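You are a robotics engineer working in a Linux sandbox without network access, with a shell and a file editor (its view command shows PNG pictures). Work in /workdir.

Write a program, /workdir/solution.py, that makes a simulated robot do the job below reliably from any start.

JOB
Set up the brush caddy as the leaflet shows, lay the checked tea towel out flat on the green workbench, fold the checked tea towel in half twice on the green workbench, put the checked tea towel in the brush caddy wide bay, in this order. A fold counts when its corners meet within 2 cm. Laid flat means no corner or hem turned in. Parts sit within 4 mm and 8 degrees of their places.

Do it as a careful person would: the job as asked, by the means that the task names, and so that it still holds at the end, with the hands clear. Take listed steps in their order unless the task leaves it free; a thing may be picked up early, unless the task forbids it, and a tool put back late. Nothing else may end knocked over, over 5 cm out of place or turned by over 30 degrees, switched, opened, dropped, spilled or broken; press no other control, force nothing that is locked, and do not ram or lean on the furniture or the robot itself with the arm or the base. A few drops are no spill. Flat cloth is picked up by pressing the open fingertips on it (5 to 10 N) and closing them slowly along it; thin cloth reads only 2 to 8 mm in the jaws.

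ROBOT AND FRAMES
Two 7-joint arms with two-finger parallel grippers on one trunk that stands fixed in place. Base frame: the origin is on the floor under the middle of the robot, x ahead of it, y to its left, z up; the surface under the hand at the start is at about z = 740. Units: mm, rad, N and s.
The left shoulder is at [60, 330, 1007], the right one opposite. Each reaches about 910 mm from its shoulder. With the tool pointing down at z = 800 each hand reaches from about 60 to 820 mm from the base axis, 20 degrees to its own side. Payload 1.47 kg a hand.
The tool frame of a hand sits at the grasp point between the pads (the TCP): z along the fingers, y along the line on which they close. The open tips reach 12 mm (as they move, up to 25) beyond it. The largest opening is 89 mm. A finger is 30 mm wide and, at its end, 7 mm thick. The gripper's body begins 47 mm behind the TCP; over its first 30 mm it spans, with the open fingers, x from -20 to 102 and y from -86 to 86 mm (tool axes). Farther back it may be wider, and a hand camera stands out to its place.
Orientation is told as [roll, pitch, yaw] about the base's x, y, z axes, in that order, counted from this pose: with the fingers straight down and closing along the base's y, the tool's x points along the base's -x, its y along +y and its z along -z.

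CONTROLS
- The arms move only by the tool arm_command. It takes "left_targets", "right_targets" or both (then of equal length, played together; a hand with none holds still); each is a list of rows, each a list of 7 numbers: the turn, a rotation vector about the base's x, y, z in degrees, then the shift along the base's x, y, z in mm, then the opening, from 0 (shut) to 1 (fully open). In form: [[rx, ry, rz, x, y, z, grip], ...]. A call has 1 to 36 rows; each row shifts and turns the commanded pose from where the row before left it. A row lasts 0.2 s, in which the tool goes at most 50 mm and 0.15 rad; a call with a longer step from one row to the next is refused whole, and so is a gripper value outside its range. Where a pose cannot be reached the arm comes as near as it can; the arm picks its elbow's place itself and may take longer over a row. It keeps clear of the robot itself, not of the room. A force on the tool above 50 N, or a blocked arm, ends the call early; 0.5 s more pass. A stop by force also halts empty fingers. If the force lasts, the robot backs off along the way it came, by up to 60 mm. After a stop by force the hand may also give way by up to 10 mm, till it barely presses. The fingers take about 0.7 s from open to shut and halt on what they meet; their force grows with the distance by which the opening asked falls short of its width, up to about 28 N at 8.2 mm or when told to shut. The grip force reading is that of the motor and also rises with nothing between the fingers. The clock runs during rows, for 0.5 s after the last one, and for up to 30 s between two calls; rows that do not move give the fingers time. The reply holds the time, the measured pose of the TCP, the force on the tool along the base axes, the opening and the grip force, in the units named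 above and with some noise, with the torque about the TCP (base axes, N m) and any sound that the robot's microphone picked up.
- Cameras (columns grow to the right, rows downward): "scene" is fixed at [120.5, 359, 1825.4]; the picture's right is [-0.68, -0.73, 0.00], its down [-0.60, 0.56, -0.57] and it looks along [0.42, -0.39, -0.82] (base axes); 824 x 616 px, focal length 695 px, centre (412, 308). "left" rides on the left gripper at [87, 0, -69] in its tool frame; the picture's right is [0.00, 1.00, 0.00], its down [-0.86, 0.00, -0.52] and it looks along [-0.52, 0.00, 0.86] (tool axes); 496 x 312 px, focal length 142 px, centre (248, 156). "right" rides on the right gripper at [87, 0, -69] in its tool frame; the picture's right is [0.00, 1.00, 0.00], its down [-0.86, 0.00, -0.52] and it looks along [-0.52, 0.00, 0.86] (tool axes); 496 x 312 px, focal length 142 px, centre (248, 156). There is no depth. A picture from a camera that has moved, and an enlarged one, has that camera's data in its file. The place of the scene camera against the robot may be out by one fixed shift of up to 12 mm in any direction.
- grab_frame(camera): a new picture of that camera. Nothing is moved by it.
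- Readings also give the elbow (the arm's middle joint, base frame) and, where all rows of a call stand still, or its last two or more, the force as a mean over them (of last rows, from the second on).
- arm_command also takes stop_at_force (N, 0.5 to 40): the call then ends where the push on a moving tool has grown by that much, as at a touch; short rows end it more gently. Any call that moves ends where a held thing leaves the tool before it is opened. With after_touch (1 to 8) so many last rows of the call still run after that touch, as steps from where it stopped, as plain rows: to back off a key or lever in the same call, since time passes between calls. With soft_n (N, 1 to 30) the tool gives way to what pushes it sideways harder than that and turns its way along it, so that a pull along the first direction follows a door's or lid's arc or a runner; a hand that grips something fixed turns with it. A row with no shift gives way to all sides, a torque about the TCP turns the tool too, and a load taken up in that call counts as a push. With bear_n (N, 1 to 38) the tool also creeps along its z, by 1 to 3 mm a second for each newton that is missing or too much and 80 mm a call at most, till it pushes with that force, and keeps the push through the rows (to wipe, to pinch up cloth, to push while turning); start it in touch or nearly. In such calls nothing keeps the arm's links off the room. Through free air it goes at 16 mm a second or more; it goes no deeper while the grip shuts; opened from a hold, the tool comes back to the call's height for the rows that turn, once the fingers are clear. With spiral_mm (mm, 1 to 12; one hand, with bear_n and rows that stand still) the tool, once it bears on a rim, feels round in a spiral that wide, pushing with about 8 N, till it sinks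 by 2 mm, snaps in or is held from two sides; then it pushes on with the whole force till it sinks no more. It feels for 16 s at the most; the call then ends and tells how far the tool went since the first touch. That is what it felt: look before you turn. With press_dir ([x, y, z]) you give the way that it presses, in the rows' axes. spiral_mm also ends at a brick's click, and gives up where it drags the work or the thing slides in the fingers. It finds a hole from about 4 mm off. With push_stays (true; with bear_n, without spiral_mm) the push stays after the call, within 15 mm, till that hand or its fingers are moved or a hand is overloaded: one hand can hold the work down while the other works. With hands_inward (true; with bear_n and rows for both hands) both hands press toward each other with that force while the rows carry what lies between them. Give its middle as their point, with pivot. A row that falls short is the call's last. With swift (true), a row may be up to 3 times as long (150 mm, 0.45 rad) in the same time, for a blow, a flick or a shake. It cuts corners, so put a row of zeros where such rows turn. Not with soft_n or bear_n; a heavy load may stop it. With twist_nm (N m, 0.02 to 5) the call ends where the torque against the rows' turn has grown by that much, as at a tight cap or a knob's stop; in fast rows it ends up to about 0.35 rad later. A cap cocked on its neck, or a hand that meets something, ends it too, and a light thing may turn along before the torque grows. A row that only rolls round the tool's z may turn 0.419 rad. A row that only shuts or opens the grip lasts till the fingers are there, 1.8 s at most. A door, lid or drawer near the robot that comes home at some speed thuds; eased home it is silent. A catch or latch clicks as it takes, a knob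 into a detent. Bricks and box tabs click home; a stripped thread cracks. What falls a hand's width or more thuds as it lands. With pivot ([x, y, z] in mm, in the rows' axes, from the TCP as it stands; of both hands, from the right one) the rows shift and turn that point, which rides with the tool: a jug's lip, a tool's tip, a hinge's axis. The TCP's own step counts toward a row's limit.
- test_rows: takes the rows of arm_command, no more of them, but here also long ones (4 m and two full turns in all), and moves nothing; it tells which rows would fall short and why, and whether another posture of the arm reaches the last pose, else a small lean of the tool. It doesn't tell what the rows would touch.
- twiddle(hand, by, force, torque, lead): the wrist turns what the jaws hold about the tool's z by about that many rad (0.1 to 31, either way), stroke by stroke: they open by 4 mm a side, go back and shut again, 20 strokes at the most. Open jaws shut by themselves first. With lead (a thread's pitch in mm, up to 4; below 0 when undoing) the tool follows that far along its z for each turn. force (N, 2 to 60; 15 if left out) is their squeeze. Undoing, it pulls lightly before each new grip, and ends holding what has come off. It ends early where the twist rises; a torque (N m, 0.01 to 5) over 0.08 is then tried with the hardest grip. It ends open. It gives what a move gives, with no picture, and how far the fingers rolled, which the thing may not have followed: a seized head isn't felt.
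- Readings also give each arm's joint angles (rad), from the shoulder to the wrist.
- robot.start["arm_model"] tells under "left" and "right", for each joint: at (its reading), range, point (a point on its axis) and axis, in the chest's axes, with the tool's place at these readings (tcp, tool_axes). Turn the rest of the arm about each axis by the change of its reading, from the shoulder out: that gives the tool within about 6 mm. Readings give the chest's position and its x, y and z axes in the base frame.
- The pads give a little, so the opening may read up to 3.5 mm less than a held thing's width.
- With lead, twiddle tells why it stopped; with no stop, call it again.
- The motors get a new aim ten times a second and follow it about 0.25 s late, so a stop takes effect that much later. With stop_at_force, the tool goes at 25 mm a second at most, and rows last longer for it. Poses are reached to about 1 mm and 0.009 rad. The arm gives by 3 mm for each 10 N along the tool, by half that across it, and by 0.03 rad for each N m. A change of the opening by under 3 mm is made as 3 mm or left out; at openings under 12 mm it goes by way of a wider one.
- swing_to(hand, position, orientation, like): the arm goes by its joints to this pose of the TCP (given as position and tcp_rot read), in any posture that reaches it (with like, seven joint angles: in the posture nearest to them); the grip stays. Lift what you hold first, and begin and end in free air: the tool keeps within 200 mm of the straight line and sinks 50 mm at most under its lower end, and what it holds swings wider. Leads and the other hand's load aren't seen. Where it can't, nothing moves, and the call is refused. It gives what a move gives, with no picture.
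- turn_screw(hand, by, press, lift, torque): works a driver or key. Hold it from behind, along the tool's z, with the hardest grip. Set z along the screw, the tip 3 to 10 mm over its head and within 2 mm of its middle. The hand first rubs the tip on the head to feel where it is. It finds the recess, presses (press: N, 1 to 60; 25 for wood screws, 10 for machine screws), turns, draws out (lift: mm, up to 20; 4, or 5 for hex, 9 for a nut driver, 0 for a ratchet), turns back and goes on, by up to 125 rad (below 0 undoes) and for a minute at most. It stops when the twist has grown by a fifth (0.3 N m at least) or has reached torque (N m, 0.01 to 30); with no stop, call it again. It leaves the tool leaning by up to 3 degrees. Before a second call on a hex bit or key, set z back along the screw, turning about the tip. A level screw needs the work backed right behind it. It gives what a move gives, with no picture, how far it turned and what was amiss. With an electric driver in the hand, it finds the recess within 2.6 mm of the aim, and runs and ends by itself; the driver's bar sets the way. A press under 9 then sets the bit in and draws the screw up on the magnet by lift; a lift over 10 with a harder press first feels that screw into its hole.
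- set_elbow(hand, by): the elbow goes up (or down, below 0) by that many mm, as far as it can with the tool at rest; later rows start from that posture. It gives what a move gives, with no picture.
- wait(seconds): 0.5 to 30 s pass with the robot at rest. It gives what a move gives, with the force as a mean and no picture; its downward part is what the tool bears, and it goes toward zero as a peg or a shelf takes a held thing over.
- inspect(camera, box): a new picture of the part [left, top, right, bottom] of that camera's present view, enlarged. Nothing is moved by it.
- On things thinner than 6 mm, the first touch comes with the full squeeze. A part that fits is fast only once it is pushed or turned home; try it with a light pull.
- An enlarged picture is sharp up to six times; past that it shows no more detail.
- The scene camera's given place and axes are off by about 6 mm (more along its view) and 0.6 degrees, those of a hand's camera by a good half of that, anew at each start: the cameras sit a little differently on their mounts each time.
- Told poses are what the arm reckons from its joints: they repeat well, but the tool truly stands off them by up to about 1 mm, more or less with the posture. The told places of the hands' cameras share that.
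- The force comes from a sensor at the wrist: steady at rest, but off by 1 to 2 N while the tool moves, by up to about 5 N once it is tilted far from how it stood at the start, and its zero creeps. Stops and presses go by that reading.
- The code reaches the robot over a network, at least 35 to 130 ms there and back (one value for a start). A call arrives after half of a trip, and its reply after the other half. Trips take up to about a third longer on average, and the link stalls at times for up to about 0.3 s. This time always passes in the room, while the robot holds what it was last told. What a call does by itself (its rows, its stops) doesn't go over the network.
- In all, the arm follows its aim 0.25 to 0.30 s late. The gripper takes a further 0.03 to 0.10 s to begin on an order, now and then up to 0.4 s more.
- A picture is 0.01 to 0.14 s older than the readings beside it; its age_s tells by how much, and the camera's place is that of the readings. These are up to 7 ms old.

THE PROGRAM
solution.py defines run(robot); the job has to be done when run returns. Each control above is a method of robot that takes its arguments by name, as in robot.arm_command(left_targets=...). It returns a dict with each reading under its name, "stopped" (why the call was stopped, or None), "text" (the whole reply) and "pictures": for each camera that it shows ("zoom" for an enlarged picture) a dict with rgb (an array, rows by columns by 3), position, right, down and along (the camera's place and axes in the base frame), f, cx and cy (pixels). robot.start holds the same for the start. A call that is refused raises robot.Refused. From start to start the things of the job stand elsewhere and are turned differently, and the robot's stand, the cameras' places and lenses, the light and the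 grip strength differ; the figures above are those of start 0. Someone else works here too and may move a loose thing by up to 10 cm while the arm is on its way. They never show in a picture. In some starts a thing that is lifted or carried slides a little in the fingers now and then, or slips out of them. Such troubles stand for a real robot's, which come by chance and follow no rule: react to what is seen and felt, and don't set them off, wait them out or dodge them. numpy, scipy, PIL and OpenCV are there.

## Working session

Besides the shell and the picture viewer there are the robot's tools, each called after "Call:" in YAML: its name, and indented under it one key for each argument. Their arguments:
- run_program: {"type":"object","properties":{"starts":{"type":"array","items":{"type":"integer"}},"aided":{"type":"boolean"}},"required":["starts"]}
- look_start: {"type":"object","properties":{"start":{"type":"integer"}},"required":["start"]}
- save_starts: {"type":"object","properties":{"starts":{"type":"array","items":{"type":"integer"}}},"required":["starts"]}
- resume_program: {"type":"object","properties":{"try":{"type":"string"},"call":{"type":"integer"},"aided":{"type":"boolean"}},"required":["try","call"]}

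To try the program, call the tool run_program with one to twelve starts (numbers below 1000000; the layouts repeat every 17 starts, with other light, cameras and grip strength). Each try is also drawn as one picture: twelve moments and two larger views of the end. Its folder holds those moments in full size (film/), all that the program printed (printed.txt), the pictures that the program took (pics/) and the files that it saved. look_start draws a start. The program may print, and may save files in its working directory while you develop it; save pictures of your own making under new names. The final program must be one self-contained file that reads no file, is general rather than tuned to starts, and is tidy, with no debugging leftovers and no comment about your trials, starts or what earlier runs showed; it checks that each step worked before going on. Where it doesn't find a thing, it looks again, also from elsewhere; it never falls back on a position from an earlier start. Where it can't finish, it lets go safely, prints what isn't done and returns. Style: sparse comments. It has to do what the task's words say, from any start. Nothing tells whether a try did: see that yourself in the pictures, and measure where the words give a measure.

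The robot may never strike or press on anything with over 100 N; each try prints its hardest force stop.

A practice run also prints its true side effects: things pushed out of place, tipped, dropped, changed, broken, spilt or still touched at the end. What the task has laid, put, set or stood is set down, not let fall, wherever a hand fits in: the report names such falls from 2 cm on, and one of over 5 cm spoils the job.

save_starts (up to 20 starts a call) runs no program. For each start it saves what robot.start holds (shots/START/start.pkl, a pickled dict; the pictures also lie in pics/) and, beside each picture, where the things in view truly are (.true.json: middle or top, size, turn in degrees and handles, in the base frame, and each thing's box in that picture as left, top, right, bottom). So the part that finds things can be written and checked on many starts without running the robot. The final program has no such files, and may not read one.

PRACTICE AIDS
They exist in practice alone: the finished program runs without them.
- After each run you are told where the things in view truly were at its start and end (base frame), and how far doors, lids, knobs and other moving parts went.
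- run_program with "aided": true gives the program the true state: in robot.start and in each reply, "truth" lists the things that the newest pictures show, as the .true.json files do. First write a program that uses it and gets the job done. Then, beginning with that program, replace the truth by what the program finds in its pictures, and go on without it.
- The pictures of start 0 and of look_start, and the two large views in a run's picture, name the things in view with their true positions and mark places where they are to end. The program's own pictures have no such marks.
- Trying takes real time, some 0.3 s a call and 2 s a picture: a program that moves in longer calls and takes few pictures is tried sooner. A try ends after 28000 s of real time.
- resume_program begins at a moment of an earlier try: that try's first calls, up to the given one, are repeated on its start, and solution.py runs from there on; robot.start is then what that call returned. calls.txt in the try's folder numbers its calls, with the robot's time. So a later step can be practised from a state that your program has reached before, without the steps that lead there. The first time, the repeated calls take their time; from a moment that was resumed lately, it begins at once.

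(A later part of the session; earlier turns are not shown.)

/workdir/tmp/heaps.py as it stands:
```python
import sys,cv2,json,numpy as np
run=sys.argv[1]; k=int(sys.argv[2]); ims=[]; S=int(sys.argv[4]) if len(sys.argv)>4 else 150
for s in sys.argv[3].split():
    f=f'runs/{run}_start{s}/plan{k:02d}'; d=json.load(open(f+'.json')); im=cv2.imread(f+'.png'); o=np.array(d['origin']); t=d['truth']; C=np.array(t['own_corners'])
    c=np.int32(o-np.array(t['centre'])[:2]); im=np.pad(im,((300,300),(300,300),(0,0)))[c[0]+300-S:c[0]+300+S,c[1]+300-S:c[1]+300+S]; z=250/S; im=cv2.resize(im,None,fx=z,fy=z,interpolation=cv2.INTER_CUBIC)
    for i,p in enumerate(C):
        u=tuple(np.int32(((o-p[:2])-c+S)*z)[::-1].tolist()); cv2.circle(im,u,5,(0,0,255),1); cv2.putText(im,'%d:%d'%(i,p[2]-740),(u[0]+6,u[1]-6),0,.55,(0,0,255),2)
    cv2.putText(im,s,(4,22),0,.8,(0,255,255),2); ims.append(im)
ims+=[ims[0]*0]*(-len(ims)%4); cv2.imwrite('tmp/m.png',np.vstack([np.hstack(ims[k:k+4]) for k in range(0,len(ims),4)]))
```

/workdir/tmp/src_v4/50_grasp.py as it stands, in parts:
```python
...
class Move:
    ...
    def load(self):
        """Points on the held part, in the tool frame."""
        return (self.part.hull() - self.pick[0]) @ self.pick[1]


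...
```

View /workdir/tmp/m.png

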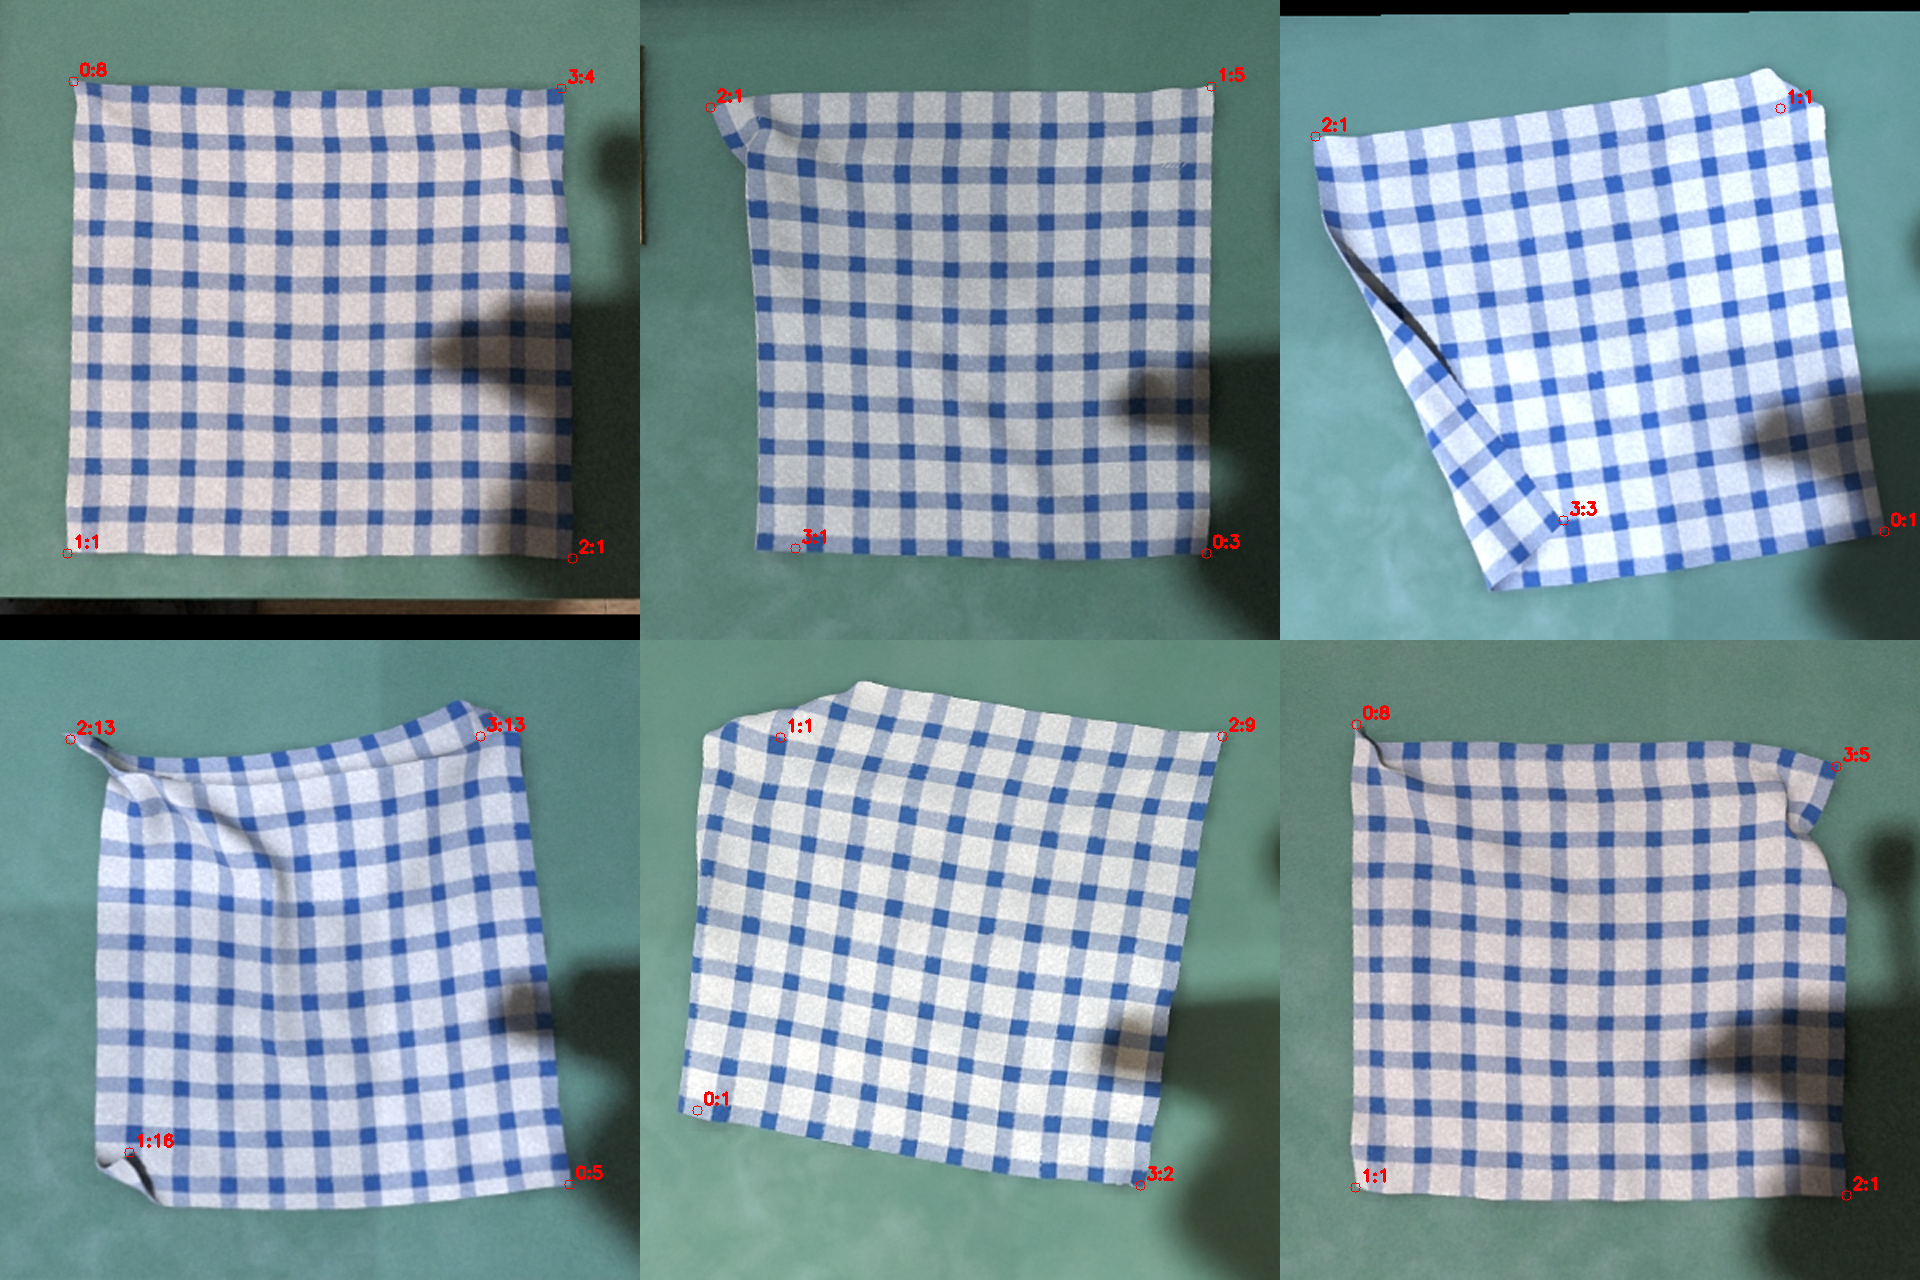

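```bash
cd /workdir && ls -t exp | head -40 | tr '\n' ' '; grep -l "glide(\|sweep(\|sweep2(" exp/*.py; for f in $(grep -l "glide(\|sweep(" exp/*.py | grep -v h0); do echo "--- $f"; cut -c1-260 $f | head -14; done; for r in 057 058 059 060 061 062 063 064; do for d in runs/${r}_*; do echo "== $d"; cut -c1-150 $d/printed.txt | head -12; done; done 2>/dev/null | head -120
```

```text
w0.py v3.py v2.py v1.py g0.py h1.py u1.py u0.py h0.py g3.py g2.py g1.py a2.py f0.py f1.py a1.py s2.py s1.py leaf.json t10.py c2.py k2.py k1.py t11.py common.py t9.py t8.py t7.py t6.py t5.py t4.py t3.py t2.py t1.py e2.py base0.py e1.py exp/h0.py
== runs/057_start8
start [[323, -546, 742], [323, -256, 748], [577, -241, 745], [569, -520, 756]] 0.91 [290.0, 254.0, 279.0, 248.0]
  at [ 560. -510.  766.] F[-1.   2.4  3.2] [[339, -552, 742], [332, -265, 748], [586, -259, 745], [581, -535, 756]] 0.88 [287.0, 254.0, 276.0, 243.0]
  at [ 571. -521.  766.] F[-1.7  2.7  3.6] [[341, -552, 742], [333, -266, 748], [587, -261, 745], [578, -534, 759]] 0.87 [286.0, 254.0, 274.0, 238.0]
  at [ 587. -537.  766.] F[-5.1  5.5  5.3] [[359, -557, 742], [340, -272, 749], [593, -279, 745], [595, -549, 764]] 0.83 [286.0, 253.0, 271.0, 237.0]
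ironed [[368, -558, 742], [342, -274, 749], [598, -288, 744], [560, -429, 748]] 0.69 [285.0, 256.0, 146.0, 231.0]
later [[368, -558, 742], [342, -274, 749], [598, -288, 744], [560, -429, 748]] 0.69 [285.0, 256.0, 146.0, 231.0]
FAILED Failed('the left hand did not get to its place')
== runs/058_start8
start [[323, -546, 742], [323, -256, 748], [577, -241, 745], [569, -520, 756]] 0.91 [290.0, 254.0, 279.0, 248.0]
 half [[323, -546, 742], [323, -256, 748], [577, -241, 745], [581, -532, 756]] 0.91 [290.0, 254.0, 291.0, 259.0]
 over [[323, -546, 742], [323, -256, 748], [577, -241, 745], [586, -536, 746]] 0.91 [290.0, 254.0, 295.0, 263.0]
 down 766.3 765.9 [[323, -546, 742], [323, -256, 748], [577, -241, 745], [586, -537, 740]] 0.91 [290.0, 254.0, 296.0, 263.0]
glided [[323, -546, 742], [323, -256, 748], [577, -241, 745], [579, -530, 758]] 0.91 [290.0, 254.0, 289.0, 257.0]
later [[323, -546, 742], [323, -256, 748], [577, -241, 745], [579, -530, 758]] 0.91 [290.0, 254.0, 289.0, 257.0]
 half [[323, -546, 742], [317, -253, 750], [577, -241, 745], [579, -530, 758]] 0.91 [293.0, 260.0, 289.0, 257.0]
 over [[323, -546, 742], [319, -254, 749], [577, -241, 745], [579, -530, 758]] 0.91 [292.0, 258.0, 289.0, 257.0]
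 down 768.4 769.2 [[323, -546, 742], [319, -254, 749], [577, -241, 745], [579, -530, 758]] 0.91 [292.0, 258.0, 289.0, 257.0]
glided [[323, -546, 742], [319, -254, 749], [577, -241, 745], [579, -530, 758]] 0.92 [292.0, 258.0, 289.0, 257.0]
== runs/059_start8
start [[578, -568, 741], [599, -273, 741], [292, -243, 741], [292, -517, 741]] 0.98 [296.0, 308.0, 274.0, 291.0]
pinched [[540, -579, 741], [588, -286, 741], [271, -282, 741], [299, -495, 747]] 0.84 [297.0, 317.0, 215.0, 255.0]
edge [[399, -622, 741], [534, -360, 741], [241, -291, 741], [210, -457, 735]] 0.74 [295.0, 301.0, 169.0, 251.0]
drag [[399, -623, 741], [535, -361, 741], [235, -299, 737], [232, -461, 739]] 0.72 [295.0, 306.0, 162.0, 233.0]
drag [[401, -624, 741], [537, -362, 741], [231, -310, 738], [254, -465, 745]] 0.69 [295.0, 310.0, 157.0, 217.0]
drag [[401, -624, 741], [537, -362, 741], [231, -324, 737], [273, -467, 745]] 0.64 [295.0, 308.0, 149.0, 203.0]
drag [[401, -624, 741], [537, -362, 741], [233, -339, 739], [295, -466, 745]] 0.6 [295.0, 305.0, 141.0, 190.0]
released [[402, -622, 741], [537, -362, 741], [237, -360, 741], [309, -474, 742]] 0.56 [293.0, 300.0, 135.0, 175.0]
smoothed [[552, -663, 741], [612, -377, 741], [321, -311, 741], [315, -537, 741]] 0.82 [292.0, 298.0, 226.0, 268.0]
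== runs/060_start8
start [[578, -568, 741], [599, -273, 741], [292, -243, 741], [292, -517, 741]] 0.98 [296.0, 308.0, 274.0, 291.0]
over [[500, -546, 741], [494, -253, 741], [244, -252, 676], [246, -522, 701]] 0.83 [293.0, 258.0, 271.0, 258.0]
back [[500, -546, 741], [494, -253, 741], [241, -251, 699], [247, -521, 723]] 0.82 [293.0, 256.0, 271.0, 255.0]
back [[501, -546, 741], [494, -253, 741], [230, -251, 727], [240, -529, 728]] 0.84 [293.0, 264.0, 278.0, 262.0]
back [[502, -546, 741], [494, -253, 741], [250, -250, 741], [253, -536, 741]] 0.78 [293.0, 244.0, 286.0, 249.0]
back [[507, -554, 741], [512, -260, 741], [273, -251, 741], [279, -539, 741]] 0.76 [294.0, 239.0, 288.0, 228.0]
up [[507, -554, 741], [512, -260, 741], [273, -250, 741], [279, -539, 741]] 0.76 [294.0, 239.0, 289.0, 228.0]
smoothed [[583, -559, 741], [596, -264, 741], [283, -247, 741], [275, -534, 741]] 0.99 [295.0, 313.0, 287.0, 309.0]
== runs/061_start8
start [[583, -559, 741], [596, -264, 741], [283, -247, 741], [275, -534, 741]] 0.99 [295.0, 313.0, 287.0, 309.0]
  pressed [[583, -559, 741], [596, -264, 741], [283, -247, 741], [275, -537, 741]] 0.99 [295.0, 313.0, 290.0, 309.0]
patted [[583, -559, 741], [596, -264, 741], [283, -247, 741], [275, -536, 741]] 0.99 [295.0, 313.0, 289.0, 309.0]
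left [21, 12, 6, 0, 0, 0, 0] [True, True, True, True, True, True, True]
right [0, 0, 0, 0, 0, 0, 0] [True, True, True, True, True, True, True]
spin2 [[582, -260, 741], [287, -244, 741], [274, -557, 741], [565, -559, 741]] 0.97 [295.0, 313.0, 291.0, 299.0]
spin1 [[608, -492, 741], [462, -239, 741], [245, -390, 741], [411, -566, 741]] 0.72 [292.0, 264.0, 242.0, 210.0]
== runs/062_start8
start [[323, -546, 742], [323, -256, 748], [577, -241, 745], [569, -520, 756]] 0.91 [290.0, 254.0, 279.0, 248.0]
z 766.3 [0.3 0.8 1.4]
 pushed 766.6 [0.6 0.8 0.4] [[308, -544, 742], [323, -256, 748], [577, -248, 744], [556, -526, 756]] 0.89 [288.0, 254.0, 279.0, 249.0]
 lifted [[309, -544, 741], [323, -256, 748], [577, -248, 744], [556, -526, 756]] 0.89 [288.0, 254.0, 279.0, 248.0]
 over [[309, -544, 741], [323, -256, 748], [577, -248, 744], [556, -526, 756]] 0.89 [288.0, 254.0, 279.0, 248.0]
 along [[309, -544, 741], [323, -256, 748], [577, -248, 744], [556, -526, 756]] 0.89 [288.0, 254.0, 279.0, 248.0]
done [[309, -544, 741], [323, -256, 748], [577, -248, 744], [556, -526, 756]] 0.89 [288.0, 254.0, 279.0, 248.0]
== runs/063_start8
start [[583, -559, 741], [596, -264, 741], [283, -247, 741], [275, -534, 741]] 0.99 [295.0, 313.0, 287.0, 309.0]
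230 60 True every row is in reach
230 150 True every row is in reach
200 60 True left hand would fall short: row 11, 12 (row 11: the arm would meet the other arm; short by 15.0 mm and 0.0 rad; no clear posture reaches t
200 150 True left hand would fall short: row 11 (row 11: the arm would meet the other arm; short by 37.0 mm and 0.0 rad; no clear posture reaches the 
170 60 True left hand would fall short: row 11, 12, 13 (row 11: the arm would meet the other arm; short by 12.0 mm and 0.0 rad; no clear posture reach
170 150 True left hand would fall short: row 10, 11, 12 (row 10: the arm would meet the other arm; short by 10.0 mm and 0.0 rad; no clear posture reac
fold1 [[473, -541, 741], [474, -246, 743], [468, -240, 745], [444, -513, 742]] 0.52 [295.0, 9.0, 274.0, 40.0]
(array([ 6., -6.]), array([ 29., -28.]))
18 10.0 [ 394.6 -309.4  771.9]
 lifted [[477, -496, 741], [456, -281, 746], [451, -244, 748], [446, -472, 742]] 0.38 [216.0, 37.0, 228.0, 39.0]
(array([  5., -37.]), array([ 31., -24.]))
== runs/064_start8
start [[473, -541, 741], [474, -246, 743], [468, -240, 745], [444, -513, 742]] 0.52 [295.0, 9.0, 274.0, 40.0]
3.6 [ 344.9 -393.6  775.8]
pinched [[455, -527, 741], [453, -259, 744], [448, -253, 745], [430, -496, 743]] 0.43 [268.0, 8.0, 244.0, 40.0]
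air [[403, -397, 783], [396, -373, 788], [385, -390, 775], [406, -397, 811]] 0.1 [25.0, 24.0, 42.0, 28.0]
beyond [[219, -538, 640], [247, -485, 679], [255, -446, 670], [213, -531, 664]] 0.11 [72.0, 41.0, 95.0, 26.0]
drawn [[225, -499, 728], [262, -456, 741], [271, -449, 741], [254, -487, 744]] 0.2 [58.0, 11.0, 42.0, 35.0]
laid [[331, -515, 741], [362, -468, 741], [369, -460, 742], [367, -498, 747]] 0.2 [56.0, 11.0, 38.0, 40.0]
done [[330, -519, 741], [361, -468, 741], [369, -461, 741], [365, -499, 746]] 0.23 [60.0, 11.0, 39.0, 41.0]
[[ 0. 60. 70. 41.]
 [60.  0. 11. 32.]
 [70. 11.  0. 39.]
 [41. 32. 39.  0.]]
```

```bash
cd /workdir && cat exp/v3.py | cut -c1-240; grep -B1 SAVED runs/077_start*/log.txt | grep -o "rt[0-9]*" | tr '\n' ' '; for s in 0 8 14; do grep -o "^   \. [0-9.]* rt[0-9]*" runs/077_start$s/log.txt | awk '{if($2>n){print $2,$3; n+=100}}' | tr '\n' ';'; echo; done; cat src/50_grasp.py | sed -n 1,80p
```

```text
@guard
def run(robot):
    rig,S,R,T=begin(robot); cl=T.look(); F=cl.four()
    T.pinch_corner(T.right,F[3].tip,F[3].inward); T.pinch(T.left,F[0].tip+22*F[0].inward-[11,0],90,np.array([0,-1.]),40)
    mark('open'); T.lay_open(); cl=T.look(); say('laid')
    mark('far'); T.smooth_hem(cl,True); cl=T.look()
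    finish(rig,S,R,T,cl)
rt0 rt0 rt1 rt1 rt10 rt10 rt13 rt13 rt14 rt14 rt15 rt15 rt2 rt2 rt3 rt3 rt4 rt4 rt6 rt6 rt7 rt7 rt8 rt8 0.8 rt0;101.2 rt155;200.9 rt277;303.4 rt395;401.7 rt507;503.2 rt695;601.9 rt932;700.2 rt1092;800.4 rt1257;900.8 rt1362;
0.8 rt0;101.6 rt152;201.2 rt273;300.2 rt387;400.5 rt494;504.5 rt662;601.0 rt903;701.0 rt1066;802.5 rt1264;900.1 rt1534;1000.1 rt1689;
0.9 rt0;102.8 rt150;200.8 rt288;301.2 rt419;401.3 rt534;502.8 rt782;601.1 rt1015;700.3 rt1287;803.9 rt1522;901.8 rt1704;1002.9 rt1907;1101.7 rt2087;
# ---------------------------------------------------------------- planning grasps

SPARE = 12.0
HOVER = 48.0


def gripper_parts(opening):
    """Points on the two fingers, on the body and wrist, and on the camera, in the tool frame."""
    half = opening / 2
    profile = np.vstack([[(half, TIP), (half + 7, TIP), (half + 7, 14), (half + 13, 12), (half + 13, 0)],
                         np.linspace((half + 13, -18), (52 + 0.43 * opening, -40 - 0.26 * opening), 6)])
    fingers = [np.array([(x, side * y, z) for x in (-15, -5, 5, 15) for y, z in profile]) for side in (-1, 1)]
    across = np.linspace(-53, 53, 10)
    body = np.vstack([grid(np.linspace(-28, 28, 6), across, -47), grid([-31, 31], across, -59),
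                      grid([-38, 38], across, np.arange(-71, -140, -13)), *[circle(50, z, 20) for z in range(-150, -250, -16)]])
    camera = np.vstack([grid(np.linspace(38, 102, 7), np.linspace(-25, 25, 5), -55), grid(102, [-25, -12, 0, 12, 25], [-70, -85])])
    return *fingers, body, camera


def gripper(opening):
    return np.vstack(gripper_parts(opening))


def close_view(hand, points, margin=25.0):
    """An enlarged picture that holds the points, less what the gripper itself hides."""
    *fingers, body, _ = gripper_parts(hand.opening)
    own = [finger[finger[:, 2] > -35] for finger in fingers] + [body[body[:, 2] > -60]]
    return zoom(hand, points, margin).without([hand.p + part @ hand.R.T for part in own])


def clearance(points, blocks):
    """The least distance between a set of points and the blocks."""
    offset = points[..., None, :2] - blocks[:, :2]
    ahead = offset[..., 0] * blocks[:, 4] + offset[..., 1] * blocks[:, 5]
    along = np.abs(ahead) - blocks[:, 2]
    across = np.abs(offset[..., 1] * blocks[:, 4] - offset[..., 0] * blocks[:, 5]) - blocks[:, 3]
    flat = np.hypot(np.maximum(along, 0), np.maximum(across, 0)) + np.minimum(np.maximum(along, across), 0) - blocks[:, 6]
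    over = (points[..., None, 2] - blocks[:, 7] - ahead * blocks[:, 8]) / np.hypot(1, blocks[:, 8])
    gaps = np.where((flat > 0) & (over > 0), np.hypot(flat, over), np.maximum(flat, over))
    return gaps.min((-1, -2), initial=100)


def posed(points, poses):
    return np.array([p + points @ R.T for p, R in poses])


def carry(hand, goal, blocks, load=np.zeros((0, 3))):
    """Up, across and down to a pose, as low as the things on the way allow."""
    points, best = np.vstack([gripper(hand.opening if len(load) else hand.grip), load]), None
    foot = load[np.argmin(load @ hand.R[2])] if len(load) else np.zeros(3)
    for z in np.arange(BENCH + 110, BENCH + 330, 20):
        tops = [(p, R) if p[2] >= z else hand.leaning(at(p, z), R, at(p, z) + R @ foot) for p, R in ((hand.p, hand.R), goal)]
        across = hand.path(*tops, speed=15, spin=5)[len(hand.path(tops[0], speed=15, spin=5)) - 1:]
        gap = clearance(posed(points, across), blocks[blocks[:, 7] > z - 190]).min()
        if best is None or gap > best[0] + 1:
            best = gap, tops
        if gap > 14:
            break
    log("CARRY", z, best[0])  # DEV
    if norm(best[1][0][0] - hand.p) > 2:
        hand.move(best[1][0])
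    hand.travel(*best[1][1])
    hand.move(goal, speed=30)


def stances(thing, hold, blocks, picking=False):
    """The poses with which the open gripper can have a hold on a thing, each with a cost, the roomiest first."""
    poses = [(thing.centre + frame @ hold[1], frame @ hold[2]) for frame in thing.frames()]
    points = posed(gripper(thing.width + SPARE), poses)
    near = np.linalg.norm(blocks[:, :2] - thing.centre[:2], axis=1) < 260 + blocks[:, 2:4].max(1)
    gaps = clearance(points, blocks[near & (blocks[:, 7] > max(thing.floor + 1, points[..., 2].min() - 11))])
    eyes = posed(CAMERA[None], poses) + HOVER * UP
    sights = clearance(eyes + (thing.centre + (thing.centre[2] - thing.floor) / 2 * UP - eyes) * np.linspace(0.2, 0.9, 12)[:, None],
                       blocks[near]) if picking else np.full(len(poses), 100)
    found = [(max(0, 11 - gap) ** 2 / 8 + 4 * (sight < 3), pose)
             for gap, sight, pose, low in zip(gaps, sights, poses, points[..., 2].min(1))
             if gap > 2 and low > thing.floor + 2 and pose[1][2, 2] < (-0.68 if thing.upright else -0.5)]
    return sorted(found, key=lambda stance: stance[0])
```

```bash
cd /workdir && python3 tmp/heaps.py 077 1 "0 1 2 3 4 6 7 8 10 13 14 15" 140
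```

```text
(no output)
```

View /workdir/tmp/m.png

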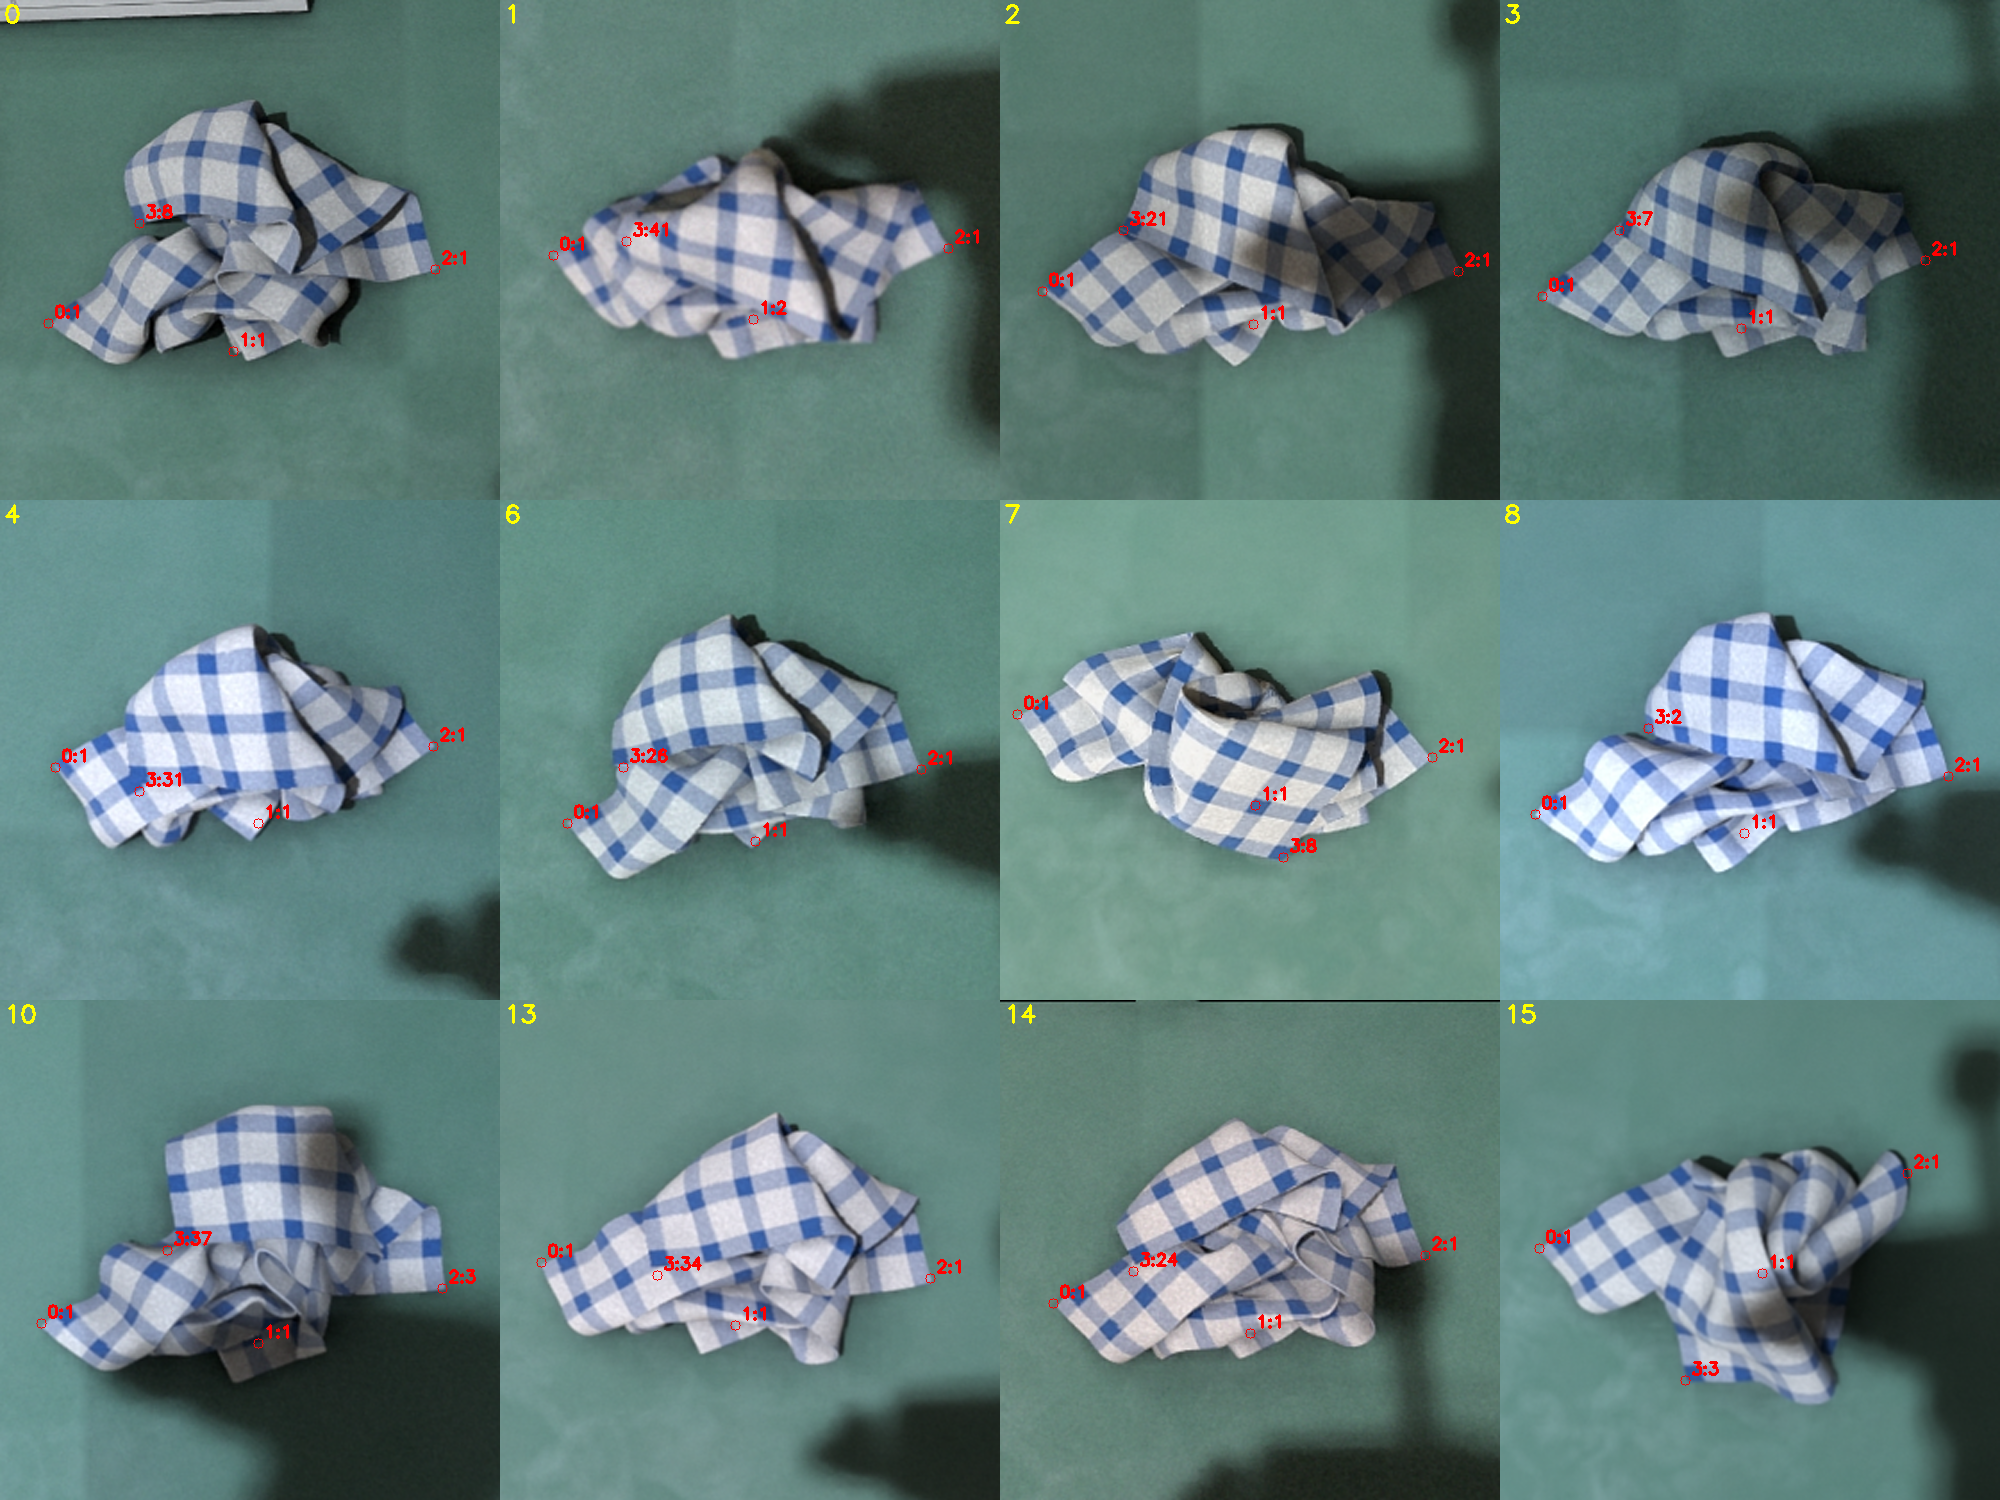

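```bash
cd /workdir && python3 - <<'E'
import cv2,numpy as np,json
def crop(f,k,S=50,z=3.3):
    im=cv2.imread(f'runs/{f}.png'); d=json.load(open(f'runs/{f}.json')); C=np.array(d['truth']['own_corners']); o=np.array(d['origin'])
    c=C[k,:2]+0.12*(C[:,:2].mean(0)-C[k,:2]); c=np.int32(o-c); im=np.pad(im,((300,300),(300,300),(0,0)))[c[0]+300-S:c[0]+300+S,c[1]+300-S:c[1]+300+S]
    im=cv2.resize(im,(330,330),interpolation=cv2.INTER_CUBIC); cv2.putText(im,f.split('start')[1][:2]+':%d'%k,(3,20),0,.7,(0,255,255),2); return im
S=(2,4,7,13,15)
rows=[[crop('077_start14/plan13',k)]+[crop(f'077_start{s}/plan01',k) for s in S] for k in (0,2)]
S=(0,1,3,6,8,14)
rows+=[[crop(f'077_start{s}/plan01',k) for s in S] for k in (0,2)]
cv2.imwrite('tmp/m.png',np.vstack([np.hstack(r) for r in rows]))
E
```

```text
(no output)
```

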